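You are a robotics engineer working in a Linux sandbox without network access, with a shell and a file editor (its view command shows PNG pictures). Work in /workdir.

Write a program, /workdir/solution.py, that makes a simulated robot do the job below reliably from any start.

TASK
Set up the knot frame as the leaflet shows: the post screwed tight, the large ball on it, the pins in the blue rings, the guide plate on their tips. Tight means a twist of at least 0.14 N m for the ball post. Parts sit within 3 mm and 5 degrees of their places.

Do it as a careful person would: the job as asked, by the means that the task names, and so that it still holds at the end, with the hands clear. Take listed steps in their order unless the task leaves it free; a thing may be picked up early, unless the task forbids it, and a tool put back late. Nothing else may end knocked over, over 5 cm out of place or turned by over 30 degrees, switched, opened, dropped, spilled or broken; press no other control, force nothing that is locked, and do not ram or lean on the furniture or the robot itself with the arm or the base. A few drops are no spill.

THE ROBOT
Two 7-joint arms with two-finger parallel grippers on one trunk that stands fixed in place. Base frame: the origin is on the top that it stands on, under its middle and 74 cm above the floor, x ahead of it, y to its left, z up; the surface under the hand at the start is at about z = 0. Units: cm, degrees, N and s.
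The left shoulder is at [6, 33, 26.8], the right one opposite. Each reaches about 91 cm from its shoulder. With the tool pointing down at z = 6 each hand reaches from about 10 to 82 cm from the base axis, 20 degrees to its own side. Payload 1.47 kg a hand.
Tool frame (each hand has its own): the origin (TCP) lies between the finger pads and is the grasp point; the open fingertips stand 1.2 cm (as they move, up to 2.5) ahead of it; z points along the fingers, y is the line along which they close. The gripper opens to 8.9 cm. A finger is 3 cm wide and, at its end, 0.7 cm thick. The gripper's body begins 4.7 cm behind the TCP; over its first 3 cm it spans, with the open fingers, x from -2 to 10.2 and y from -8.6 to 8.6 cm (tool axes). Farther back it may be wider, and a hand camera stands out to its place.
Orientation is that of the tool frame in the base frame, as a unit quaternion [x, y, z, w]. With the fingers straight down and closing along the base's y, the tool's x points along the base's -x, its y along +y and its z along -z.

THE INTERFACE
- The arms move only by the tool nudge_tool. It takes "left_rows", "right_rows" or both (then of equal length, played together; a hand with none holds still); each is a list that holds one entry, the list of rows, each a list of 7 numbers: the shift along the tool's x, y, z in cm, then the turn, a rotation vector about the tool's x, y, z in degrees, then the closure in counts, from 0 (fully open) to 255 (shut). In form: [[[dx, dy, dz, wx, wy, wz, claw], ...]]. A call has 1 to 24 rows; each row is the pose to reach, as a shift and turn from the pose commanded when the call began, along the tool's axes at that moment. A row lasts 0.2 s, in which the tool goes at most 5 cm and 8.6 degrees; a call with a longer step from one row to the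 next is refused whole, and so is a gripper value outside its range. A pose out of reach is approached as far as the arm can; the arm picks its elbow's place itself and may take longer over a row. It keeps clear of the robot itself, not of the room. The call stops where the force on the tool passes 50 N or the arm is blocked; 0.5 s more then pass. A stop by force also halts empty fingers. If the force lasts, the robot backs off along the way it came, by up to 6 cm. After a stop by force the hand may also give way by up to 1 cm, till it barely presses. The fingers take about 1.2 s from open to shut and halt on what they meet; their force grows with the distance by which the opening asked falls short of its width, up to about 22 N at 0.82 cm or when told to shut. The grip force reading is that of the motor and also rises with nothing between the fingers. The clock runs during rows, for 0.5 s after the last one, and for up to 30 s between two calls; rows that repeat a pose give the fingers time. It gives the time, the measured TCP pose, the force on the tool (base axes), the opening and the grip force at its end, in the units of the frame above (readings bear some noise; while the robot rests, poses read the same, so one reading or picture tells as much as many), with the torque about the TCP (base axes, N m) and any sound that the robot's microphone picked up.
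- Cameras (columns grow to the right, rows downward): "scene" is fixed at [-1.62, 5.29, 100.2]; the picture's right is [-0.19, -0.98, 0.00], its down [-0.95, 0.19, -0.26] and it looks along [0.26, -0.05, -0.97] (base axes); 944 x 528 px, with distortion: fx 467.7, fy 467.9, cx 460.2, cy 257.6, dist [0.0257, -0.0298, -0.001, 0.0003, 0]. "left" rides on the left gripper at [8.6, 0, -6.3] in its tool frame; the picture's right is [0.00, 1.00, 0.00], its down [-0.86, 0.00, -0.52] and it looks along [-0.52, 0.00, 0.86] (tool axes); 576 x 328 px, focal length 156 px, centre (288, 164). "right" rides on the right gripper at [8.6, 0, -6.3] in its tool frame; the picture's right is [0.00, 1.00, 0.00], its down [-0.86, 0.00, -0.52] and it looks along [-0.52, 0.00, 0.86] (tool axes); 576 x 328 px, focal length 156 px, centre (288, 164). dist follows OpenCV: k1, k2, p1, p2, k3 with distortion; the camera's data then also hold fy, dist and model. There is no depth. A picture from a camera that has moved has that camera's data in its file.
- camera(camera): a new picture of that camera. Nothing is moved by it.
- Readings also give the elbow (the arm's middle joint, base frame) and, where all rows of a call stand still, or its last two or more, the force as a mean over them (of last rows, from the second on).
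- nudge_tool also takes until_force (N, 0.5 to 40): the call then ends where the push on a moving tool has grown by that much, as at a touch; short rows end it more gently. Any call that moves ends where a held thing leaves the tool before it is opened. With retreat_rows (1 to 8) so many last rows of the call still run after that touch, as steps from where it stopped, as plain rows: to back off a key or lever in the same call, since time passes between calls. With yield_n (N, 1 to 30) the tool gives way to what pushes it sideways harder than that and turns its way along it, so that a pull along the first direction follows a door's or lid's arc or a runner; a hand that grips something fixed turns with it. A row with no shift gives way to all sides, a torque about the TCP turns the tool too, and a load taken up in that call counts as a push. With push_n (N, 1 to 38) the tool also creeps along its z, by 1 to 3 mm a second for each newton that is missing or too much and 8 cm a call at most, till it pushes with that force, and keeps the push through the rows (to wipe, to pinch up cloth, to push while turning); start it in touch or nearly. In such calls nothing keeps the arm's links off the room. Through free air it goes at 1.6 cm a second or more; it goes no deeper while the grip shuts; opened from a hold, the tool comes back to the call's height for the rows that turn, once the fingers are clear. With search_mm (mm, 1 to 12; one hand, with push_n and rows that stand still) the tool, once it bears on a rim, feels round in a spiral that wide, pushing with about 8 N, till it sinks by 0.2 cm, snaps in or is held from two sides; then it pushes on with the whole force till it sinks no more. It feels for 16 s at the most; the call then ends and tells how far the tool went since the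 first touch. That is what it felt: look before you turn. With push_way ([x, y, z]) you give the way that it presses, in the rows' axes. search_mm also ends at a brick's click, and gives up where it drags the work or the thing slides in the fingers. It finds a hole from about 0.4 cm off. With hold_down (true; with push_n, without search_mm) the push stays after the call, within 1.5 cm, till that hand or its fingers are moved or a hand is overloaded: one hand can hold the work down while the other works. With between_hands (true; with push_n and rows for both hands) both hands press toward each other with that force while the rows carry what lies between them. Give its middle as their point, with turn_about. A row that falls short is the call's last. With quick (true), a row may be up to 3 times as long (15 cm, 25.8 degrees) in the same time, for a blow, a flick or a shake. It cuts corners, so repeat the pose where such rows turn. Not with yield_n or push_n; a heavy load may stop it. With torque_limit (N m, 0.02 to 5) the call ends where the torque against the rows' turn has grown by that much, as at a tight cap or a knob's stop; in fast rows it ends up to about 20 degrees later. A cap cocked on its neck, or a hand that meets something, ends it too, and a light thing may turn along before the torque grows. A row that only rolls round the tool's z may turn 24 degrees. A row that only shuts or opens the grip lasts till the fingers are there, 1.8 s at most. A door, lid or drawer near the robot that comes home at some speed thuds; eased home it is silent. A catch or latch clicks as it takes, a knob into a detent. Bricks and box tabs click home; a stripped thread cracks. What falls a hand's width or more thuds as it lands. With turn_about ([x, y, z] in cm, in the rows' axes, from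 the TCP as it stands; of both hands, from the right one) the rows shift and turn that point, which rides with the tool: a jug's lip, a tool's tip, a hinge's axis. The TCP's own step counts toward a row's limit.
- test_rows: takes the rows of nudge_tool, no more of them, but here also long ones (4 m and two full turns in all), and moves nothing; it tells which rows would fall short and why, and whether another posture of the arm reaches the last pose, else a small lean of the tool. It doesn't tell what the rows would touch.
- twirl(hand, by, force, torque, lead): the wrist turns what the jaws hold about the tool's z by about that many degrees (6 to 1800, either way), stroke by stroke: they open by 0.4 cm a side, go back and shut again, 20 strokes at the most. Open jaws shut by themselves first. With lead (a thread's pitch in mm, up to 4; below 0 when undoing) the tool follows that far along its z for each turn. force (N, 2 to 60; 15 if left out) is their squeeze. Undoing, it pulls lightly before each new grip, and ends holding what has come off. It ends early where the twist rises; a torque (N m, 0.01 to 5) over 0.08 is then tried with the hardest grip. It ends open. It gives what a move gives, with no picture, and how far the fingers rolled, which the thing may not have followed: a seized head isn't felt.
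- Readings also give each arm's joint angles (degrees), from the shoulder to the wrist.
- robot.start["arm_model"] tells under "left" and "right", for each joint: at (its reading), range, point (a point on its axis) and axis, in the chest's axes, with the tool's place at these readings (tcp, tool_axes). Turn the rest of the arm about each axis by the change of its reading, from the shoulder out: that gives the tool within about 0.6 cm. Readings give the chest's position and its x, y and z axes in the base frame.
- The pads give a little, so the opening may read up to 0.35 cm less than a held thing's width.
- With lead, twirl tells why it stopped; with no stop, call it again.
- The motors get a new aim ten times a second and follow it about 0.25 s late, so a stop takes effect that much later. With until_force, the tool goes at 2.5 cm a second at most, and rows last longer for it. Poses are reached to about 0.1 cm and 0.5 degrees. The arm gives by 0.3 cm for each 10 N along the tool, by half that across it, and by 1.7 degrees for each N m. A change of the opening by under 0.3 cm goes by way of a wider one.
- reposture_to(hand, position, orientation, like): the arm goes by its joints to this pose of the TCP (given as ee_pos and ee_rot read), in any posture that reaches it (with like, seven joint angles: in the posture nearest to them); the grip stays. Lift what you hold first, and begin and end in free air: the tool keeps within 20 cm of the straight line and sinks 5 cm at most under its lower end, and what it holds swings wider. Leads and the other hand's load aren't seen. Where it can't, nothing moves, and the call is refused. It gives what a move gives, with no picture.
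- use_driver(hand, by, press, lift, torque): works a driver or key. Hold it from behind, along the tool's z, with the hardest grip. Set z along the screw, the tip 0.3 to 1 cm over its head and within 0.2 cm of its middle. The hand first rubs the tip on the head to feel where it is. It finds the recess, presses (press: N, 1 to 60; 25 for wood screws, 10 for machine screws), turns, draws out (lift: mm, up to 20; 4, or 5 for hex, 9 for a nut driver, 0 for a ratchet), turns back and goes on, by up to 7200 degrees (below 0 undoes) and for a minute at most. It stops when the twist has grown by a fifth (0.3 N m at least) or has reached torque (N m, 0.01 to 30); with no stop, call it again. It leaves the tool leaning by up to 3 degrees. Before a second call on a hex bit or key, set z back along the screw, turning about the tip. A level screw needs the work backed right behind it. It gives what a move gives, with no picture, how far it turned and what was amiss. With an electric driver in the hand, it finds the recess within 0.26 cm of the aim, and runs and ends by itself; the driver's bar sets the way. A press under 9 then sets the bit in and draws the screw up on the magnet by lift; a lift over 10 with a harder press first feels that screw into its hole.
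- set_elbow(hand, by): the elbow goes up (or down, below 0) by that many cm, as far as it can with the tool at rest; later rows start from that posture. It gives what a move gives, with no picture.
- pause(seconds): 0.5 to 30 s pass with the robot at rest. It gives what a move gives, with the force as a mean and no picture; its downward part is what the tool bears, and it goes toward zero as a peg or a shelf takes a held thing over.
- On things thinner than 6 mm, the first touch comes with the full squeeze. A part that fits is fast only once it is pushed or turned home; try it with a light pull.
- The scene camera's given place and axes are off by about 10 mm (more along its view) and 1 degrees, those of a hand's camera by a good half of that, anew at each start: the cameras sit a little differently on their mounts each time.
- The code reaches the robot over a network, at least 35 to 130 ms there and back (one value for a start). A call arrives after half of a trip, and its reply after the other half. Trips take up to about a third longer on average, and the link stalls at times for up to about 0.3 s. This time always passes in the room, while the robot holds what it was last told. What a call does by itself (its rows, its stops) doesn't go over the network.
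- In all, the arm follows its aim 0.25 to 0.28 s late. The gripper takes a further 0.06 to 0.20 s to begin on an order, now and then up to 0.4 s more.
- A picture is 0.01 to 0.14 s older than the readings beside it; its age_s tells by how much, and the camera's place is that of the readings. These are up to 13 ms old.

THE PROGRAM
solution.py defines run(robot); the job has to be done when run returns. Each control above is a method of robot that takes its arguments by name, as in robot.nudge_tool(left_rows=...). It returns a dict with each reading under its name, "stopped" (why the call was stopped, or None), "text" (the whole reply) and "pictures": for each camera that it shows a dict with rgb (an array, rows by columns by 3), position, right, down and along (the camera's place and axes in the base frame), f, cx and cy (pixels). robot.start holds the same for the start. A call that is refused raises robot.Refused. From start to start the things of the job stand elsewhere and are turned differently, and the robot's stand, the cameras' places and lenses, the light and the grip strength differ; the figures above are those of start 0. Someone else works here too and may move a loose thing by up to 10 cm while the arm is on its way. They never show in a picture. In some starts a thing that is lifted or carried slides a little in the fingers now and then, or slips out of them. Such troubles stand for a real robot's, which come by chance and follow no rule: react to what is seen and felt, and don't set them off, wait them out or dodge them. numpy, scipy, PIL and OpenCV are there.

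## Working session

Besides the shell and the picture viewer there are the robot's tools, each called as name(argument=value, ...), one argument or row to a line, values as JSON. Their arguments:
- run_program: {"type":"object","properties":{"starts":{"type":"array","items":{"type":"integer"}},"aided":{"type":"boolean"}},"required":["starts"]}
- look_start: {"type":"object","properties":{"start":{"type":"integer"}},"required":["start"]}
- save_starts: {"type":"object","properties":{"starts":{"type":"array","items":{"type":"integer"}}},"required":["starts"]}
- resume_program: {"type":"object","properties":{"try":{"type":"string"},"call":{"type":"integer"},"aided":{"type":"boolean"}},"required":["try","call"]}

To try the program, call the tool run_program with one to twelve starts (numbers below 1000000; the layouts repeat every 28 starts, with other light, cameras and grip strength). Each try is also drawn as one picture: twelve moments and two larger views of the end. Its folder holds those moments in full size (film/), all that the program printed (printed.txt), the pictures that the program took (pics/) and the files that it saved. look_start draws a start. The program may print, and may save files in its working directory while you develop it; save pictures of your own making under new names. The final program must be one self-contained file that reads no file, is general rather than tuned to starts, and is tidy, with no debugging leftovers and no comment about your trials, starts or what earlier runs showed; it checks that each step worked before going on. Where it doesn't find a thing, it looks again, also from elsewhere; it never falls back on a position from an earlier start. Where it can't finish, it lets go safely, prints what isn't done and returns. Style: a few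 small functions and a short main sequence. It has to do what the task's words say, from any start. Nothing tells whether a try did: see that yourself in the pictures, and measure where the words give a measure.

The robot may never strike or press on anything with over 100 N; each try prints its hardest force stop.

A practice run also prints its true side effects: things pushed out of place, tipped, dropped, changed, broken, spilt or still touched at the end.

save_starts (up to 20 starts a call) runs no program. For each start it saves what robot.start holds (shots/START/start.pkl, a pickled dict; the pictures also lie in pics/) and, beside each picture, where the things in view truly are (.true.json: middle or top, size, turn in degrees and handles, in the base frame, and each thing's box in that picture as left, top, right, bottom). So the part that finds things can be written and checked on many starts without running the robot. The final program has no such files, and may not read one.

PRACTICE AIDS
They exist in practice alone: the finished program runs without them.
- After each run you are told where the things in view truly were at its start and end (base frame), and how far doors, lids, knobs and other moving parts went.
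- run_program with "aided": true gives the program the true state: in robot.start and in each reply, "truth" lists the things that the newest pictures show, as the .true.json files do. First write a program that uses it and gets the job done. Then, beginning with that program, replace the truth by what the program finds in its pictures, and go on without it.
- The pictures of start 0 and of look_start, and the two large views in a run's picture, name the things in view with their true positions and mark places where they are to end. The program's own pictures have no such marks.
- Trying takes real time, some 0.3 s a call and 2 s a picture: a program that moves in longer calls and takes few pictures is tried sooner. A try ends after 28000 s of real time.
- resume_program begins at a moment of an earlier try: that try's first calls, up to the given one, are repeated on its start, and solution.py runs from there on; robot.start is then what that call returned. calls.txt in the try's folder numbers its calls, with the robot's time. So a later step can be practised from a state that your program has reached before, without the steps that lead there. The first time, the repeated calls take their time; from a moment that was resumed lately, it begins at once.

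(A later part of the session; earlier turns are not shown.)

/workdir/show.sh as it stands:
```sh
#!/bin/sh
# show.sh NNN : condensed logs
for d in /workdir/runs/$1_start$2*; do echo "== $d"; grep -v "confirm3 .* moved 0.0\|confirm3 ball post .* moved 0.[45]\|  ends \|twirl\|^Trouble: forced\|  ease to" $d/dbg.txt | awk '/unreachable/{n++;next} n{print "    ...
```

```bash
cd /workdir && ./show.sh 018 9 | head -70; ./show.sh 018 5 | sed -n '1,75p'
```

```text
== /workdir/runs/018_start9
[86] SURVEY -0.11 0.89 -0.54 0.19 -0.67 0.46 | -0.14 -0.08 0.20 -0.01 0.05 0.01 |
    base .01 -.05 yaw -.2;  rack -.06 -.09 yaw -.0; block -.12 -.07 -.05 yaw .0;  post -.03 .10;  ball -.09 -.15; plate -.09 -.06 .22 yaw -.1;
[108] PICK pin block at 17.68 -21.27 1.25 left yaw 108 lean 0,15 open 8.2 room 1.3
[115]   confirm1 pin block 0.46 moved 0.11 err 0 -0.06 -0.05 yaw -0.3
[119]   confirm1 pin block 0.56 moved 0.05 err -0.05 -0.04 -0.05 yaw -0.1
[122]   confirm1 pin block 0.63 moved 0.01 err -0.06 -0.04 -0.05 yaw 0.1
[126]   grip 0.47 change -0.03 -0.02 0.13 err -0.03 0.03 0.09 yaw -0.2
[135]     stop 28.37 -10.80 8.14 aim 28.32 -10.72 4.11 gap 5.6 
[145]     stop 28.27 -10.72 4.43 aim 28.30 -10.69 4.11 gap 5.6 
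[167]   confirm3 pin block 0.92 moved 0.10 err -0.01 0.02 0.05 yaw -0.2
[167] PICK ball post at 14.67 -6.00 1.60 left yaw 120 lean 0,0 open 4.8 room 2.3
[190] FORCED DROP ball post 28.30 -10.89 9.11
[223]   locate ball post True [0.52, 0.54, 0.45, -0.06] 19.78 -2.28 1.10 tilt 90 err -0.52 0.82 -0.50 tilt 90.0/0
[238]   locate ball post True [0.46, 0.97, 0.46, 0.41] 20.32 -3.04 1.60 tilt 0 err 0.02 0.06 0
[238] PICK ball post at 20.32 -3.04 1.60 left yaw 150 lean 0,0 open 4.8 room 2.3
[270]     stop 28.35 -11.06 8.03 aim 28.39 -11.04 7.24 gap 2.15 
[274]     stop 28.39 -11.05 8.08 aim 28.44 -11.03 7.24 gap 2.15 
[278]     stop 28.56 -10.99 8.15 aim 28.47 -10.97 7.24 gap 2.15 
[282]     stop 28.38 -11.05 8.10 aim 28.44 -11.09 7.24 gap 2.15 
[286]     stop 28.47 -11.20 8.14 aim 28.44 -11.15 7.24 gap 2.15 
[291]     stop 28.30 -11.00 7.36 aim 28.32 -10.95 7.24 gap 2.15 
[312] PICK ball post at 28.28 -11.01 5.80 left yaw 117 lean -0,-0 open 3.6 room 1.5
   (15 unreachable)
[473] PICK large ball at 26.61 -35.65 1.90 right yaw 105 lean 0,0 open 6.4 room 2.8
[501]   grip 0.83 change 0.03 0.01 0.05 err -0.14 -0.08 0.03
[507]     stop 28.23 -10.98 10.19 aim 28.23 -11.01 9.95 gap 3.78 
[528] PICK pin at 26.45 -24.27 6.15 right yaw 150 lean 0,0 open 3.4 room 2.5
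[554] FORCED DROP pin 26.33 -12.89 22.00
[596]   locate pin True [0.93, 0.93, 0.94, 0.89, 0.73, 0.86] 14.83 -20.37 0.40 tilt 90 err -0.07 0.03 0 tilt 90.0/90 head 125/-144.0
   (8 unreachable)
[621]     signs 0.05 0.04 
[621]   locate pin True [0.88] 14.98 -20.81 0.40 tilt 90 err 0.08 -0.41 0 tilt 90.0/90 head 127/-144.0
[621] PICK pin at 14.98 -20.81 0.40 left yaw 127 lean -0,15 open 3.4 room 3.0
[629]   confirm1 pin 0.93 moved 0.38 err -0.05 -0.05 0 tilt 90.0/90 head 126/-144.0
[632]   confirm1 pin 0.90 moved 0.17 err 0.10 -0.14 0 tilt 90.0/90 head 126/-144.0
[641]   grip 0.81 change 0 0 0 err 0.05 -0.10 0.34 tilt 89.8/86 head 126/-145.0
Trouble: there is no free way for the hand
[643]   grip 0.81 change 0 0 0 err 0.02 -0.03 0.34 tilt 89.8/86 head 126/-145.0
Trouble: there is no free way for the hand
   (1 unreachable)
[664]   confirm3 large ball 0.03 LOST err 14.70 17.72 6.78
[677]   locate large ball True [0.84, 0.84, 0.84, -0.04] 13.50 -28.75 1.90 tilt 0 err -0.10 -0.05 0
   (5 unreachable)
[680]   locate large ball True [0.8, 0.8, 0.8, 0.8, 0.45, 0.8] 13.48 -28.82 1.90 tilt 0 err -0.12 -0.12 0
   (12 unreachable)
[696] PICK large ball at 13.48 -28.82 1.90 right yaw -135 lean 0,-30 open 6.4 room 1.0
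[702]   confirm1 large ball 0.84 moved 0.17 err 0.03 -0.05 0
[708]     SHORT right 14.94 -27.35 5.47 aim 14.07 -28.26 3.41
Trouble: something is in the way to the large ball
   (2 unreachable)
[758]   locate large ball True [0.85, 0.85, 0.85] 13.55 -28.76 1.90 tilt 0 err -0.05 -0.06 0
   (5 unreachable)
[760]   locate large ball True [0.79, 0.79, 0.79, 0.31, 0.79] 13.57 -28.76 1.90 tilt 0 err -0.03 -0.06 0
   (9 unreachable)
[777] PICK large ball at 13.57 -28.76 1.90 right yaw -135 lean 0,-30 open 6.4 room 1.0
[789]     SHORT right 14.65 -27.66 4.62 aim 14.18 -28.19 3.41
Trouble: something is in the way to the large ball
   (2 unreachable)
[840]   locate large ball True [0.84, 0.84, 0.84] 13.59 -28.72 1.90 tilt 0 err -0.11 -0.02 0
   (5 unreachable)
[842]   locate large ball True [0.77, 0.77, 0.77, 0.77, 0.77] 13.56 -28.76 1.90 tilt 0 err -0.14 -0.06 0
   (12 unreachable)
[859] PICK large ball at 13.56 -28.76 1.90 right yaw -135 lean 0,-30 open 6.4 room 1.0
[872]     SHORT right 14.66 -27.66 4.53 aim 14.16 -28.20 3.41
Trouble: something is in the way to the large ball
   (1 unreachable)
[921]   locate large ball True [0.84, 0.84, 0.84] 13.59 -28.73 1.90 tilt 0 err -0.11 -0.03 0
   (2 unreachable)
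[933]   locate large ball True [0.86, 0.86, 0.86] 13.62 -28.72 1.90 tilt 0 err -0.08 -0.02 0
== /workdir/runs/018_start5
[74] SURVEY -0.28 0.71 -0.04 0.02 -0.01 -0.43 | -0.03 -0.62 0.05 0.25 0.01 -0.60 |
    base .04 -.05 yaw -.0;  rack -.06 yaw .2; block .02 -.05 yaw -.4;  post .12 .02;  ball .04 -.04; plate .02 yaw .1;
[74] PICK pin block at 34.90 12.32 1.25 right yaw -149 lean 0,-0 open 8.2 room 2.8
[116]     stop 28.25 -5.95 4.01 aim 28.25 -5.99 3.73 gap 5.59 
[136] PICK ball post at 45.92 -4.78 1.60 right yaw -0 lean 0,0 open 4.8 room 2.0
[159] FORCED DROP ball post 29.41 -5.88 9.09
[190]   locate ball post True [0.54, 0.85, 0.85, -0.06] 36.53 -3.14 1.10 tilt 90 err 0.03 -0.04 0 tilt 90.0/89 head 1/-88.0
[204]   locate ball post True [0.88, 0.88, 0.87, 0.87] 36.52 -3.14 1.10 tilt 90 err 0.02 -0.04 0 tilt 90.0/89 head -0/-88.0
[204] PICK ball post at 36.52 -3.14 1.10 right yaw 180 lean 0,0 open 4.8 room 0.3
[212]     signs 0.02 0 
[216]     signs 0.02 0 
[268]     signs 0.01 0 
[268]   locate ball post True [0.52, 0.54, 0.72, 0.72, 0.53, 0.49, 0.72] 15.98 10.17 1.10 tilt 90 err -0.02 -0.03 0 tilt 90.0/89 head 59/-28.0
[281]     signs 0.04 0.03 
[281]   locate ball post True [0.92, 0.91, 0.91, 0.92] 15.97 10.17 1.10 tilt 90 err -0.03 -0.03 0 tilt 90.0/89 head -121/-28.0
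[297] PICK ball post at 15.97 10.17 1.10 left yaw 59 lean -0,-15 open 4.8 room 0.2
[304]     signs -0.05 0 
[308]     signs -0.10 0 
[311]     signs -0.10 0 
[311]   confirm1 ball post 0.59 moved 0.13 err -0.01 0.10 0 tilt 90.0/89 head -120/-28.0
[316]   grip 0.61 change -0.01 0 0 err 0.08 0.14 -0.02 tilt 90.0/89 head -119/-27.0
[329]     stop 28.89 -4.07 6.41 aim 28.84 -4.10 6.00 gap 2.2 
[353]     signs 0 -2.24 FLIP
[353]   confirm3 ball post 0.80 LOST err -0.04 0.03 0.02 tilt 179.1/180 head 38/-77.0
[353] PICK ball post at 28.36 -5.97 6.22 left yaw 105 lean 0,0 open 4.8 room 1.7
[421]   locate ball post True [0.72, 0.55, 0.48, 0.72, 0.72, 0.49, 0.72] 15.95 10.07 1.60 tilt 180 err -0.15 0.17 -2.70 tilt 180.0/179 head 36/-106.0
[435]   locate ball post True [0.66, 0.66, 0.66, 0.56, 0.52, 0.56, 0.66] 15.98 10.06 1.60 tilt 180 err -0.12 0.16 -2.70 tilt 180.0/179 head -93/-106.0
[455] PICK ball post at 15.98 10.06 1.60 right yaw -105 lean 0,0 open 4.8 room 3.0
[461]   confirm1 ball post 0.60 moved 0.02 err -0.12 0.18 -2.70 tilt 180.0/179 head -93/-106.0
[465]   confirm1 ball post 0.60 moved 0.07 err -0.14 0.11 -2.70 tilt 180.0/179 head -94/-106.0
[473]   grip 0.76 change 0 0 -2.00 err -0.02 -0.11 -0.10 tilt 179.2/179 head 71/-104.0
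[476]   grip 0.73 change 0 -0.01 -0.02 err -0.06 -0.10 -0.10 tilt 179.5/179 head 90/-102.0
[518]   locate ball post True [0.52, 0.68, 0.68, 0.53, 0.68, 0.55, 0.68] 16.03 10.14 1.60 tilt 180 err 0.03 0.04 0 tilt 180.0/180 head -95/-101.0
[532]   locate ball post True [0.66, 0.42, 0.45, 0.66] 16.01 10.12 1.60 tilt 180 err 0.01 0.02 0 tilt 180.0/180 head 174/-101.0
[532] PICK ball post at 16.01 10.12 1.60 right yaw -75 lean 0,0 open 4.8 room 3.0
[546]   confirm1 ball post 0.57 moved 0.04 err 0 0.06 0 tilt 180.0/180 head 174/-101.0
[549]   confirm1 ball post 0.60 moved 0.03 err 0.03 0.05 0 tilt 180.0/180 head 172/-101.0
[601]   locate ball post True [0.53, 0.54, 0.55, 0.69, 0.69, 0.69, 0.69] 15.99 10.12 1.60 tilt 180 err -0.11 0.02 -2.60 tilt 180.0/179 head -169/-129.
[616]   locate ball post True [0.52, 0.66, 0.66, 0.66] 16.00 10.10 1.60 tilt 180 err -0.10 0 -2.60 tilt 180.0/179 head 86/-129.0
[616] PICK ball post at 16.00 10.10 1.60 right yaw -135 lean 0,0 open 4.8 room 3.0
[631]   confirm1 ball post 0.59 moved 0.06 err -0.15 0.03 -2.60 tilt 180.0/179 head 84/-129.0
[635]   confirm1 ball post 0.65 moved 0.04 err -0.11 0.01 -2.60 tilt 180.0/179 head 81/-129.0
[647]   grip 0.71 change 0 -0.01 0 err -0.04 -0.13 -0.07 tilt 179.5/179 head 61/-96.0
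[688]   locate ball post True [0.54, 0.54, 0.68, 0.51, 0.68, 0.68, 0.68] 15.96 10.07 1.60 tilt 180 err -0.04 -0.03 0 tilt 180.0/180 head 5/-96.0
[702]   locate ball post True [0.53, 0.67, 0.66, 0.67] 15.98 10.08 1.60 tilt 180 err -0.02 -0.02 0 tilt 180.0/180 head -154/-96.0
[702] PICK ball post at 15.98 10.08 1.60 right yaw -45 lean 0,0 open 4.8 room 3.0
[716]   confirm1 ball post 0.56 moved 0.01 err -0.02 -0.01 0 tilt 180.0/180 head -153/-96.0
[719]   confirm1 ball post 0.59 moved 0.04 err -0.02 -0.05 0 tilt 180.0/180 head -153/-96.0
[775]   locate ball post True [0.53, 0.69, 0.51, 0.69, 0.54, 0.69, 0.69] 15.97 10.13 1.60 tilt 180 err -0.03 0.03 0 tilt 180.0/180 head -24/-157.0
[789]   locate ball post True [0.51, 0.46, 0.48, 0.66] 15.96 10.11 1.60 tilt 180 err -0.04 0.01 0 tilt 180.0/180 head -171/-157.0
[789] PICK ball post at 15.96 10.11 1.60 right yaw -165 lean 0,0 open 4.8 room 3.0
[807]   confirm1 ball post 0.57 moved 0.06 err 0.02 0.02 0 tilt 180.0/180 head -172/-157.0
[810]   confirm1 ball post 0 LOST err -8.78 -2.38 0 tilt 180.0/180 head -172/-156.0
Trouble: the ball post does not lie as it did
[842]   locate ball post False [0.54, 0.52, 0.56, 0.43, 0.43, 0.43, -0.0]   err -8.78 -2.38 0 tilt 180.0/180 head -172/-156.0
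[853]   locate ball post True [0.58, 0.54, 0.5, 0.35, 0.56, 0.36, 0.0] 38.17 25.90 1.10 tilt 90 err 13.37 13.40 -0.50 tilt 90.0/180 head -107/-156.0
[883]   locate ball post False [0.42, 0.46, 0.41, 0.4]   err 13.37 13.40 -0.50 tilt 90.0/180 head -107/-156.0
[894]   locate ball post True [0.49, 0.45, 0.43, 0.73, 0.73, 0.73, 0.48] 24.79 12.49 1.60 tilt 180 err -0.01 -0.01 0 tilt 180.0/180 head 146/-156.0
[908]   locate ball post False [0.52, 0.45, 0.5, 0.51, 0.4, 0.34, 0.5]   err -0.01 -0.01 0 tilt 180.0/180 head 146/-156.0
[921]   locate ball post True [0.77, 0.8, 0.8, 0.77, 0.25, 0.81] 24.88 12.67 1.60 tilt 180 err 0.08 0.17 0 tilt 180.0/180 head 73/-156.0
[936]   locate ball post True [0.52, 0.49, 0.43, 0.5, 0.42, 0.5, 0.5] 24.81 12.52 1.60 tilt 180 err 0.01 0.02 0 tilt 180.0/180 head 46/-156.0
[936] PICK ball post at 24.81 12.52 1.60 left yaw 135 lean 0,0 open 4.8 room 3.0
[950]   confirm1 ball post 0.62 moved 0.02 err 0.03 0.02 0 tilt 180.0/180 head 44/-156.0
[954]   confirm1 ball post 0.57 moved 0.01 err 0.04 0.02 0 tilt 180.0/180 head 45/-156.0
[966]   grip 0.77 change 0 0 -0.01 err -0.11 0.13 -0.06 tilt 180.0/179 head 34/-177.0
[1006]   locate ball post True [0.56, 0.72, 0.49, 0.48, 0.72, 0.72, 0.72] 15.98 9.90 1.60 tilt 180 err -0.02 0 0 tilt 180.0/180 head 163/-179.0
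[1019]   locate ball post True [0.65, 0.65, 0.65, 0.65] 15.97 9.87 1.60 tilt 180 err -0.03 -0.03 0 tilt 180.0/180 head 33/-179.0
[1019] PICK ball post at 15.97 9.87 1.60 left yaw 120 lean 0,0 open 4.8 room 3.0
[1035]   confirm1 ball post 0.62 moved 0.03 err 0 -0.03 0 tilt 180.0/180 head 34/-179.0
[1039]   confirm1 ball post 0.61 moved 0.05 err -0.04 -0.07 0 tilt 180.0/180 head 36/-179.0
[1091]   locate ball post True [0.57, 0.49, 0.54, 0.48, 0.59, 0.48, 0.48] 36.69 23.52 2.87 tilt 45 err 20.69 13.52 1.27 tilt 44.6/180 head -108/175.0
[1103]   locate ball post False [0.42, 0.44, 0.47, 0.4]   err 20.69 13.52 1.27 tilt 44.6/180 head -108/175.0
[1115]   locate ball post True [0.34, 0.29, 0.31, 0.64, 0.56, 0.47, 0.49] 37.72 25.84 1.10 tilt 90 err 21.72 15.84 -0.50 tilt 90.0/180 head -63/175.0
[1128]   locate ball post False [0.44, 0.4, 0.45, 0.43]   err 21.72 15.84 -0.50 tilt 90.0/180 head -63/175.0
```

```bash
cd /workdir && ls && wc -l src/*.py && cat build.sh && cat scen/drop.py && cat src/a_shapes.py
```

```text
aid.py
ba.py
build.sh
c0.npy
col.py
ed.py
lib0.py
logs.py
off.py
old
pics
runs
scen
sheet.py
shots
show.sh
solution.py
src
start0
t1.py
t10.py
t11.py
t12.py
t13.py
t14.py
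t15.py
t16.py
t17.py
t18.py
t19.py
t2.py
t3.py
t4.py
t5.py
t6.py
t7.py
t8.py
t9.py
tools_view.py
v
  272 src/a_shapes.py
  362 src/c1_see.py
  130 src/c2_hand.py
  142 src/d_plan.py
  220 src/e_bench.py
  219 src/f_job.py
  105 src/z_debug.py
 1450 total
#!/bin/sh
# build.sh final | dev [scenario file]
cd /workdir
cat src/a_shapes.py src/c1_see.py src/c2_hand.py src/d_plan.py src/e_bench.py src/f_job.py > solution.py
[ "$1" = dev ] && cat src/z_debug.py $2 >> solution.py
python3 -c "import solution"
DROPS={BLOCK:0,POST:1,BALL:0,PIN:5,PLATE:1}
_deliver=deliver
def deliver(bench,hand,goal,depth):
    thing=hand.held; rng=np.random.default_rng(int(abs(hand.tool[:3,3]).sum()*1000))
    if DROPS[thing.kind]<=0 or length((goal-bench.base.at)[:2,3])>4 or getattr(thing,'dropped',0)>=1: return _deliver(bench,hand,goal,depth)
    DROPS[thing.kind]-=1; thing.dropped=getattr(thing,'dropped',0)+1
    hand.feel(raised(hand.aim,2),force=10)
    P=hand.path(route(hand,raised(goal,depth+2.5)@inverse(hand.grip),bench.obstacles(thing)),step=2.5); P+=P[-1:]*5
    k=rng.integers(2,len(P)-4)
    if k>14: hand.play(P[:k-12]); P=P[k-12:]; k=12
    P=P[:k+5]; rows=hand.rows(P)
    for r in rows[hand.name+'_rows'][0][k:]: r[6]=int((OPEN-thing.kind.width-.35)/.0351)
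    hand.reply=hand.robot.nudge_tool(**rows); hand.follow(P[-1]); thing.at=hand.tool@hand.grip; hand.held=None; hand.claw=None; thing.lost=True
    say('FORCED DROP',thing.kind.name,r2(thing.at[:3,3]))
    raise Trouble(f'forced drop {rng.random():.3f}')
"""Sets up the monkey fist frame: block, ball post, large ball, four pins, guide plate.

Lengths are in cm, angles in degrees. A pose is a 4 x 4 matrix in the robot's base frame.
A part's own frame has its origin in the part's middle, with z up as the part is built in.
"""
from dataclasses import dataclass
from itertools import pairwise, product

import cv2
import numpy as np
from scipy.ndimage import binary_erosion, binary_opening
from scipy.spatial import cKDTree
from scipy.spatial.transform import Rotation


class Trouble(Exception):
    """A step did not go as it should."""


# ---------------------------------------------------------------- geometry

X, Y, Z = np.eye(3)


def pose(place=(0, 0, 0), turn=(0, 0, 0)):
    out = np.eye(4)
    out[:3, :3] = cv2.Rodrigues(np.radians(np.array(turn, float)))[0]
    out[:3, 3] = place
    return out


def upright(place, yaw=0.0):
    return pose(place, (0, 0, yaw))


def raised(at, height):
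    return pose((0, 0, height)) @ at


def backed(tool, distance):
    return tool @ pose((0, 0, -distance))


def shifted(at, change):
    """The pose after a shift and a turn about its own origin, both along the base's axes."""
    out = pose(turn=change[3:]) @ at
    out[:3, 3] = at[:3, 3] + change[:3]
    return out


def tool_at(place, yaw, pitch=0.0):
    """Fingers down, the camera looking toward yaw; a positive pitch makes it look more steeply."""
    return upright(place, yaw) @ pose(turn=(0, 180 + pitch, 0))


def frame(y, z, place):
    out = pose(place)
    out[:3, :3] = np.c_[np.cross(y, z), y, z]
    return out


def yaw_and_lean(tool):
    plumb = pose(turn=-unit(np.cross(-Z, tool[:3, 2])) * tilt(-tool[:3, 2])) @ tool
    return heading(-plumb[:3, 0]), turn_of(inverse(plumb) @ tool)[:2]


def inverse(at):
    return np.linalg.inv(at)


def apply(at, points):
    return points @ at[:3, :3].T + at[:3, 3]


def length(vectors):
    return np.linalg.norm(vectors, axis=-1)


def unit(vectors):
    return vectors / np.maximum(length(vectors), 1e-9)[..., None]


def turn_of(at):
    return Rotation.from_matrix(at[:3, :3]).as_rotvec(degrees=True)


def heading(vector):
    return np.degrees(np.arctan2(vector[1], vector[0]))


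def tilt(axis):
    return np.degrees(np.arccos(np.clip(axis[2], -1, 1)))


def apart(a, b):
    return length(a[:3, 3] - b[:3, 3])


def span(low, high, step=0.6):
    return np.linspace(low, high, int(np.ceil((high - low) / step)) + 1)


def grid(*axes):
    return np.stack(np.meshgrid(*axes, indexing='ij'), -1).reshape(-1, len(axes))


# ---------------------------------------------------------------- shapes as points and as edges

def circle(radius, z=0.0, count=24):
    a = np.linspace(0, 2 * np.pi, count, endpoint=False)
    return np.c_[radius * np.cos(a), radius * np.sin(a), np.full(count, z)]


def box(x, y, z):
    points = grid(span(-x, x), span(-y, y), span(-z, z))
    return points[np.isclose(abs(points), (x, y, z)).any(1)]


def tube(radius, low, high, count=24):
    return np.vstack([circle(radius, z, count) for z in span(low, high)])


def sphere(radius):
    return np.vstack([circle(radius * np.sin(a), radius * np.cos(a)) for a in span(0, np.pi, 0.2)])


def edges(points, along, first, second):
    """Samples of an edge: their place, its direction, and the normals of the two faces that meet there."""
    return np.stack(np.broadcast_arrays(points, along, first, second), 1)


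def line(start, end, first, second, step=0.45):
    count = int(np.ceil(length(end - start) / step))
    return edges(start + np.outer((np.arange(count) + 0.5) / count, end - start), unit(end - start), first, second)


def box_edges(*half):
    out = []
    for axis, a, b in product(range(3), (1, -1), (1, -1)):
        along, first, second = np.roll(np.eye(3), -axis, 0) * [[1], [a], [b]]
        middle = (first + second) * half
        out.append(line(middle - along * half, middle + along * half, first, second))
    return np.vstack(out)


def rim(radius, z, count=20):
    """Where the end face of a rod meets its side."""
    out = circle(1, count=count)
    return edges(circle(radius, z, count), np.cross(Z, out), np.sign(z) * Z, out)


def marks(radius, z, places=((0, 0),), count=12):
    """Circles on a flat face: holes, printed rings, screw heads."""
    along, normal = np.cross(Z, circle(1, count=count)), np.sign(z) * Z
    return np.vstack([edges(circle(radius, z, count) + (x, y, 0), along, normal, normal) for x, y in places])


def flanks(*profile):
    """Both sides of a rod, as seen from its x axis; the profile lists radius and z."""
    return np.vstack([line(r * side + z * Z, r2 * side + z2 * Z, X + side / 99, side / 99 - X, 0.35)
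                      for (r, z), (r2, z2) in pairwise(profile) for side in (Y, -Y)])


def horizon(radius):
    """The outline of a ball, as seen from its x axis."""
    out = np.roll(circle(1, count=36), 1, 1)
    return edges(radius * out, np.cross(X, out), X + out / 99, out / 99 - X)


# ---------------------------------------------------------------- the kit

@dataclass(eq=False)
class Kind:
    name: str
    form: str                       # box, rod or ball
    half: tuple                     # half its size along x, y and z
    tone: str
    skin: np.ndarray                # points on its surface
    edges: np.ndarray

    @property
    def width(self):
        return 2 * self.half[0]


@dataclass(eq=False)
class Thing:
    kind: Kind
    at: np.ndarray = None           # where it was seen last
    lost: bool = True

    @property
    def skin(self):
        return apply(self.at, self.kind.skin)


def boxlike(name, half, tone, *circles):
    return Kind(name, 'box', half, tone, box(*half), np.vstack([box_edges(*half), *circles]))


def both_faces(radius, z, places=((0, 0),), count=12):
    return np.vstack([marks(radius, z, places, count), marks(radius, -z, places, count)])


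CORNERS = [(2, 2), (-2, 2), (-2, -2), (2, -2)]
RINGS = [*CORNERS, (2, 0), (0, 2), (-2, 0), (0, -2)]
SLOTS = (-6, -2, 2, 6)
BASE_TOP, BLOCK_TOP, STUD_TOP, PIN_FLOOR = 1.2, 3.7, 5.0, 0.4

BASE = boxlike('base', (5.5, 6.5, 0.6), 'slate', marks(0.45, 0.6, grid((4.5, -4.5), (5.5, -5.5))))
BASE.skin = np.vstack([BASE.skin, tube(0.3, 0.6, 4.4, 6), box_edges(3.1, 3.1, 1.0)[:, 0].clip((-4, -4, 1.0))])
RACK = boxlike('pin rack', (9.0, 1.8, 1.1), 'wood')
BLOCK = boxlike('pin block', (2.8, 2.8, 1.25), 'painted wood', both_faces(0.42, 1.25, RINGS), marks(0.75, 1.25, RINGS))
PLATE = boxlike('guide plate', (2.7, 2.7, 0.5), 'green', both_faces(0.34, 0.5, CORNERS), both_faces(1.2, 0.5, count=24))
POST = Kind('ball post', 'rod', (1.1, 1.1, 1.6), 'brass', tube(1.1, -1.6, 1.6),
            np.vstack([flanks((1.1, -1.6), (1.1, 1.6)), rim(1.1, 1.6), rim(1.1, -1.6), marks(0.4, -1.6)]))
PIN = Kind('pin', 'rod', (0.4, 0.4, 5.75), 'change', tube(0.4, -5.75, 5.75, 8),
           np.vstack([flanks((0.4, -5.75), (0.4, 4.25)), flanks((0.3, 4.25), (0.3, 5.35), (0.1, 5.75)),
                      rim(0.4, -5.75), rim(0.1, 5.75, 6)]))
BALL = Kind('large ball', 'ball', (1.9, 1.9, 1.9), 'brown', sphere(1.9), horizon(1.92))
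LEAFLET = Kind('leaflet', 'box', (14.85, 21, 0.05), 'paper', grid(span(-14.85, 14.85, 1), span(-21, 21, 1), [0]),
               box_edges(14.85, 21, 0.05)[::3])


def standing(kind, on, x=0.0, y=0.0, z=0.0):
    """The pose of a part whose foot is at x and y of another part, at the height z over the table."""
    return upright(on[:3, 3] * (1, 1, 0), heading(on[:3, 0])) @ pose((x, y, z + kind.half[2]))


def on_table(kind, at):
    return raised(at, -apply(at, kind.skin)[:, 2].min())


# ---------------------------------------------------------------- the robot's own shape

def robot_body():
    """Points on the mast and on the feet of both arms."""
    pole = tube(2.0, 11.8, 45, 12)
    pole[:, 0] -= 1 + 0.1 * (pole[:, 2] - 11.8)
    foot = np.vstack([tube(6.4, 0, 1, 48), tube(4.8, 1, 16, 36)])
    return np.vstack([tube(5.1, 0, 9, 48), box(9.9, 2.9, 1.45) + (-3.2, 0, 10.45), pole, foot + (6, 33, 0), foot + (6, -33, 0)])


def fingertips(gap):
    """How far the fingertips stand ahead of the tool's origin at this opening."""
    return np.sqrt(5.5 ** 2 - (gap / 2 - 0.95) ** 2) - 3.03


def hand_boxes(gap):
    """The hand as boxes (x from, x to, |y| from, |y| to, front z), each reaching back along the tool."""
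    tip, pad = fingertips(gap), gap / 2
    return np.array([(-1.55, 1.55, pad, pad + 0.8, tip), (-1.55, 1.55, pad, pad + 1.6, tip - 1.1),
                     (-1.5, 1.5, pad + 0.5, pad + 3.0, tip - 3.7), (-1.0, 1.0, pad + 0.5, min(pad + 5.3, 9.1), tip - 5.2),
                     (-3.1, 3.1, -9, 5.7, -4.4), (-4.3, 4.3, -9, 5.9, -9.5), (-6.1, 0, -9, 3.0, -7.5),
                     (0, 11.6, -9, 1.8, -5.8), (-6.2, 6.2, -9, 6.2, -15.5)])


def lowest(tool, boxes):
    """The height of the lowest corner of some of the hand's boxes."""
    x, x2, _, y, z = boxes.T
    return tool[2, 3] + (np.minimum(x * tool[2, 0], x2 * tool[2, 0]) - y * abs(tool[2, 1]) + z * tool[2, 2]).min()


def clearance(tool, gap, obstacles, far=3.0):
    """The least distance from the hand to the obstacles, up to far."""
    local = apply(inverse(tool), obstacles)
    local = local[(local[:, 2] < 2.5 + far) & (abs(local[:, 0] - 2.7) < 9 + far) & (abs(local[:, 1]) < 9.1 + far)]
    x, y, z = local[:, :1], abs(local[:, 1:2]), local[:, 2:]
    b = hand_boxes(gap).T
    outside = np.stack([np.maximum(b[0] - x, x - b[1]), np.maximum(b[2] - y, y - b[3]), z - b[4]])
    distance = np.sqrt((np.maximum(outside, 0) ** 2).sum(0)) + np.minimum(outside.max(0), 0)
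    return distance.min(initial=far)
```

```bash
cd /workdir && cat src/c2_hand.py src/d_plan.py
```

```text
# ---------------------------------------------------------------- the hands

OPEN = 8.87


class Hand:
    def __init__(self, robot, name):
        self.robot, self.name, self.side = robot, name, 1 if name == 'left' else -1
        self.shoulder = np.array([6.0, 33.0 * self.side, 26.8])
        self.reply, self.claw, self.parked = robot.start, 0, False
        self.aim = self.tool            # the pose last commanded
        self.held = self.grip = None    # the thing in the fingers, and its pose in the tool's frame
        picture = robot.start['pictures'][name]
        self.holder = inverse(self.tool) @ frame(picture['down'], picture['along'], picture['position'])
        self.mount = np.zeros(6)        # how the camera sits off its given place: shift and turn

    @property
    def tool(self):
        out = pose(self.reply[self.name + '_ee_pos'])
        out[:3, :3] = Rotation.from_quat(self.reply[self.name + '_ee_rot']).as_matrix()
        return out

    @property
    def gap(self):
        return self.reply[self.name + '_finger_gap']

    def look(self):
        return View(self, self.robot.camera(camera=self.name)['pictures'][self.name])

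    def mirrored(self, x, y, z, yaw):
        return tool_at((x, y * self.side, z), yaw * self.side)

    def roll(self, tool):
        """The wrist's roll from the direction of the shoulder; its joint ends near 0 and 360."""
        return (yaw_and_lean(tool)[0] - heading(tool[:3, 3] - self.shoulder)) % 360

    def path(self, stops, start=None, step=4.0):
        """Poses along straight lines through the stops; the wrist turns the way its joint allows."""
        def coordinates(tool, near):
            roll = self.roll(tool)
            if near is not None and not 25 < roll < 335 and not 60 < near < 300:
                roll += 360 * round((near - roll) / 360)
            return np.r_[tool[:3, 3], roll + heading(tool[:3, 3] - self.shoulder), yaw_and_lean(tool)[1]], roll

        by_joint = 180 + self.side * self.reply[self.name + '_joint angles'][6]
        here, roll = coordinates(self.aim, by_joint) if start is None else coordinates(start, None)
        poses = []
        for stop in stops:
            there, roll = coordinates(stop, roll)
            change = there - here
            count = int(np.ceil(max(length(change[:3]) / step, abs(change[3:]).sum() / 7.5, 1)))
            for c in here + np.outer(np.minimum(np.arange(1, count + 2) / count, 1), change):
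                poses.append(tool_at(c[:3], c[3]) @ pose(turn=(c[4], c[5], 0)))
            here = there
        return poses

    def rows(self, poses):
        """The poses as steps from the commanded pose, with turns that grow without a jump."""
        rows, turn = [], np.zeros(3)
        for relative in inverse(self.aim) @ np.array(poses):
            new = turn_of(relative)
            turn = min(new, new - 360 * unit(new), key=lambda t: length(t - turn)) if length(new) > 1 else new
            rows.append([*map(float, relative[:3, 3]), *map(float, turn), self.claw])
        return {self.name + '_rows': [rows]}

    def reaches(self, stops):
        if not stops:
            return False
        poses = self.path(stops)
        some = [poses[i] for i in np.unique(np.linspace(0, len(poses) - 1, 24).round().astype(int))]
        try:
            return 'every row is in reach' in self.robot.test_rows(**self.rows(some))['text']
        except self.robot.Refused:
            return False

    def play(self, poses, **options):
        """Runs the poses and keeps track of what is held; tells whether something stopped the hand."""
        self.parked = False
        for first in range(0, len(poses), 22):
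            some = poses[first:first + 22]
            self.reply = self.robot.nudge_tool(**self.rows(some + some[-1:] * 2), **options)
            self.follow(some[-1])
            self.check_hold()
            if self.reply['stopped']:
                return True
        return False

    def follow(self, goal):
        """Keeps track of the commanded pose, which the arm misses by a little each time."""
        error = inverse(goal) @ self.tool
        arrived = not self.reply['stopped'] and length(error[:3, 3]) < 0.4 and length(turn_of(error)) < 2
        self.aim = goal @ pose(0.3 * error[:3, 3], 0.3 * turn_of(error)) if arrived else self.tool

    def check_hold(self):
        thing = self.held
        if thing:
            thing.at = self.tool @ self.grip
            if abs(self.gap - thing.kind.width + 0.1) > 0.35 or 'left the tool' in str(self.reply['stopped']):
                self.held, thing.lost = None, True
                raise Trouble(f'the {thing.kind.name} is not in the fingers')

    def move(self, *stops):
        self.play(self.path(stops, step=2.5 if self.held else 4))
        if apart(self.tool, stops[-1]) > 1.5:
            raise Trouble(f'the {self.name} hand did not get where it should')

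    def feel(self, *stops, force=4.0, step=1.0):
        """Goes slowly through the stops; tells whether it touched something on the way."""
        return self.play(self.path(stops, step=step), until_force=force)

    def open_to(self, gap):
        claw = int(np.clip(round((OPEN - gap) / 0.0351), 0, 255)) if gap else 255
        if claw != self.claw:
            self.claw, self.held = claw, None
            self.play([self.aim])

    def twirl(self):
        """Screws in what is between the fingers; tells whether it has come tight."""
        self.reply, self.claw = self.robot.twirl(hand=self.name, by=1800, force=15, torque=0.2, lead=1.25), None
        self.aim = self.tool
        return 'torque' in str(self.reply['stopped'])

    def grasp(self, thing):
        self.open_to(0)
        self.held, self.grip = thing, inverse(self.tool) @ thing.at
        self.grip[:3, 3] -= self.grip[1, 3] * Y
        self.grip[:3, :3] = squared(self.grip, thing.kind)[:3, :3]
        self.check_hold()


# ---------------------------------------------------------------- planning

def squared(grip, kind):
    """A part's pose in the tool's frame after the pads have turned it parallel to themselves."""
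    if kind.form == 'box':
        normal = max(np.vstack([grip[:3, :2].T, -grip[:3, :2].T]), key=lambda axis: axis[1])
    else:
        normal = unit(Y - grip[:3, 2] * grip[1, 2]) if kind.form == 'rod' else Y
    return pose(turn=np.degrees(np.cross(normal, Y))) @ grip


def closings(kind, at):
    """The directions along which the fingers can close on a part."""
    if kind.form == 'box':
        return [side * axis for axis in at[:3, :2].T if abs(axis[2]) < 0.6 for side in (1, -1)]
    if kind is BALL or abs(at[2, 2]) > 0.996:
        return circle(1)
    return [side * unit(np.cross(Z, at[:3, 2])) for side in (1, -1)]


def grasps(thing):
    """Tool poses that take the thing between the pads, from above or leaning, each with a cost."""
    kind, at, floor = thing.kind, thing.at, max(0, thing.skin[:, 2].min())
    pitches, holds = (0, 15, -15, 30, -30, 45, -45), [(0, 0, 0.9)]
    if kind is PIN and at[2, 2] > 0.9:
        pitches, holds = (0,), [(0, 3.4, 0.9)]
    elif kind is PIN:
        holds = [(abs(along - 2) / 4, along, 0.9) for along in span(-5.6, 5.6, 1.2)]
    elif at[2, 2] < 0.9:
        holds.append((0.5, 0, 0))
    boxes = hand_boxes(kind.width)[:1]
    for closing, pitch, (cost, along, depth) in product(closings(kind, at), pitches, holds):
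        tool = frame(closing, unit(closing * closing[2] - Z), apply(at, along * Z)) @ pose(turn=(0, pitch, 0))
        tool = backed(tool, fingertips(kind.width) - depth)
        yield cost, raised(tool, max(0, floor + min(0.65, 0.3 * min(kind.half)) + 0.3 * (kind is BLOCK) - lowest(tool, boxes)))


def awkwardness(hand, tool):
    """How poorly a pose suits this arm; infinite if it is not worth trying."""
    wrist = backed(tool, 25)[:3, 3]
    reach, other = length((wrist - hand.shoulder)[:2]), length((wrist - hand.shoulder * (1, -1, 1))[:2])
    roll, lean = abs(hand.roll(tool) - 180), tilt(-tool[:3, 2])
    if roll > 150 or lean > 77 or not 17 < reach < 72:
        return np.inf
    return lean / 15 + (roll / 150) ** 4 + max(0, 27 - reach) / 3 + max(0, reach - 45) / 15 + max(0, 20 - other) / 2


def crowding(tool, gap, obstacles):
    """How near a pose comes to other things; infinite if it touches them or the table."""
    boxes = hand_boxes(gap)
    tips, body = lowest(tool, boxes[:1]), lowest(tool, boxes[2:])
    room = clearance(tool, gap, obstacles[obstacles[:, 2] > tips - 0.02])
    return np.inf if room < 0.05 or tips < 0.03 or body < 1 else 2.5 / (room + 0.1)


def nearby(points, at, radius=28):
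    return points[length(points[:, :2] - at[:2, 3]) < radius]


def spun(kind, at):
    """The poses that count as the same for this part."""
    return [at @ upright((0, 0, 0), yaw) for yaw in range(0, 360, 90 if kind.form == 'box' else 15)]


def endings(hand, kind, grip, goals, obstacles):
    """The three goals that suit this grip best, each with a cost."""
    ranked = sorted(((awkwardness(hand, goal @ inverse(grip)), goal) for goal in goals), key=lambda r: r[0])
    best = []
    for cost, goal in ranked:
        if cost == np.inf or (len(best) == 3 and cost + 0.4 > best[-1][0]):
            break
        cost += crowding(goal @ inverse(grip), kind.width + 1.0, obstacles) / 2
        best = sorted([*best, (cost, goal)], key=lambda b: b[0])[:3]
    return [b for b in best if b[0] < np.inf]


def transfers(hands, thing, goals, obstacles, tried):
    """Ways to bring the thing to one of the goals, the best first: hand, grasp, opening, goal."""
    kind, here, there = thing.kind, nearby(obstacles, thing.at), nearby(obstacles, goals[0], 34)
    picks = []
    for cost, grasp in grasps(thing):
        crowd, gap = min((crowding(grasp, kind.width + extra, here) + 1 / extra, kind.width + extra) for extra in (0.7, 1.3, 2.6))
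        lean = np.degrees(np.arccos(np.clip(-(np.array(goals) @ inverse(thing.at) @ grasp)[:, 2, 2].min(), -1, 1)))
        for hand in hands:
            repeats = sum(other is hand and abs(at - grasp).max() < 0.4 for other, at in tried)
            picks.append((cost + crowd + awkwardness(hand, grasp) + hand.parked + 3 * repeats, lean, hand, grasp, gap))
    picks = sorted((p for p in picks if p[0] < np.inf and p[1] < 77), key=lambda p: p[0] + p[1] / 15)[:30]
    ways = [(cost + more + abs(hand.roll(grasp) - hand.roll(goal @ inverse(thing.at) @ grasp)) / 400, hand, grasp, gap, goal)
            for cost, _, hand, grasp, gap in picks for more, goal in endings(hand, kind, inverse(grasp) @ thing.at, goals, there)]
    return [way[1:] for way in sorted(ways, key=lambda w: w[0])]


def shoves(hands, thing, obstacles):
    """Ways to push a thing along the table into free room with the shut fingers, the best first: hand, start, end."""
    skin, here = thing.skin, nearby(obstacles, thing.at)
    floor, ways = max(0, skin[:, 2].min()), []
    walls = cKDTree(here[here[:, 2] > floor + 0.2])
    lying = thing.kind is PIN
    for yaw in heading(thing.at[:3, 2 * lying]) + np.arange(0, 360, 180 if lying else 30):
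        line = upright(thing.at[:3, 3] * (1, 1, 0), yaw)
        behind, way = apply(inverse(line), skin)[:, 0].min(), line[:3, 0]
        for distance, side, turn, pitch in product((4, 8), (0, 0.6, -0.6), range(0, 360, 90), (0, 25, -25)):
            rooms = [walls.query(skin[::3] + way * d)[0] for d in span(0, distance, 1)]
            tool = backed(line @ tool_at((behind - 2.4, side, 0), turn, pitch), fingertips(0))
            start = raised(tool, floor + 0.25 - lowest(tool, hand_boxes(0)[:1]))
            poses = [pose(way * d) @ start for d in span(0, distance + 0.8, 1.5)]
            cost = abs(side) - min(np.percentile(rooms[-1], 75), 4) + 10 * max(np.mean(room < 0.2) for room in rooms)
            cost += max(crowding(tool, 0, here) for tool in poses) / 4
            ways += [(cost + awkwardness(hand, start) + hand.parked, hand, start, poses[-1]) for hand in hands]
    return [way[1:] for way in sorted(ways, key=lambda w: w[0]) if way[0] < np.inf]


def route(hand, goal, obstacles):
    """The stops of the lowest free way to the goal, for the hand and what it holds, if there is one."""
    start, tree = hand.tool, cKDTree(obstacles)
    load = apply(hand.grip, hand.held.kind.skin[::3]) if hand.held else np.array([(0, 0, 4.5)])

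    def room(tool):
        return clearance(tool, hand.gap, obstacles)

    def cruises(tool):
        points = apply(tool, load)
        return min(room(tool), tree.query(points, distance_upper_bound=3)[0].min(), points[:, 2].min() - 2) > 1.8

    def ascent(tool, height):
        margin = min(1.0, 0.6 * room(tool))
        for back in (backed(tool, distance) for distance in (0, 5, 10)):
            stops = [back, raised(back, max(0, height - back[2, 3]))]
            if cruises(stops[1]) and all(room(t) >= margin for t in hand.path(stops, tool, 1.5)):
                return stops

    for height in np.arange(min(start[2, 3], goal[2, 3]), 42, 2.5):
        up = ascent(start, height)
        down = up and ascent(goal, height)
        if down:
            middle = down[1].copy()
            middle[:2, 3] = 27, (start[1, 3] + goal[1, 3]) / 2
            for across in ([down[1]], [middle, down[1]]):
                if all(map(cruises, hand.path(across, up[1], 1.5))):
                    return [b for a, b in pairwise([start, *up, *across, down[0], goal]) if not np.allclose(a, b)] or [goal]
```

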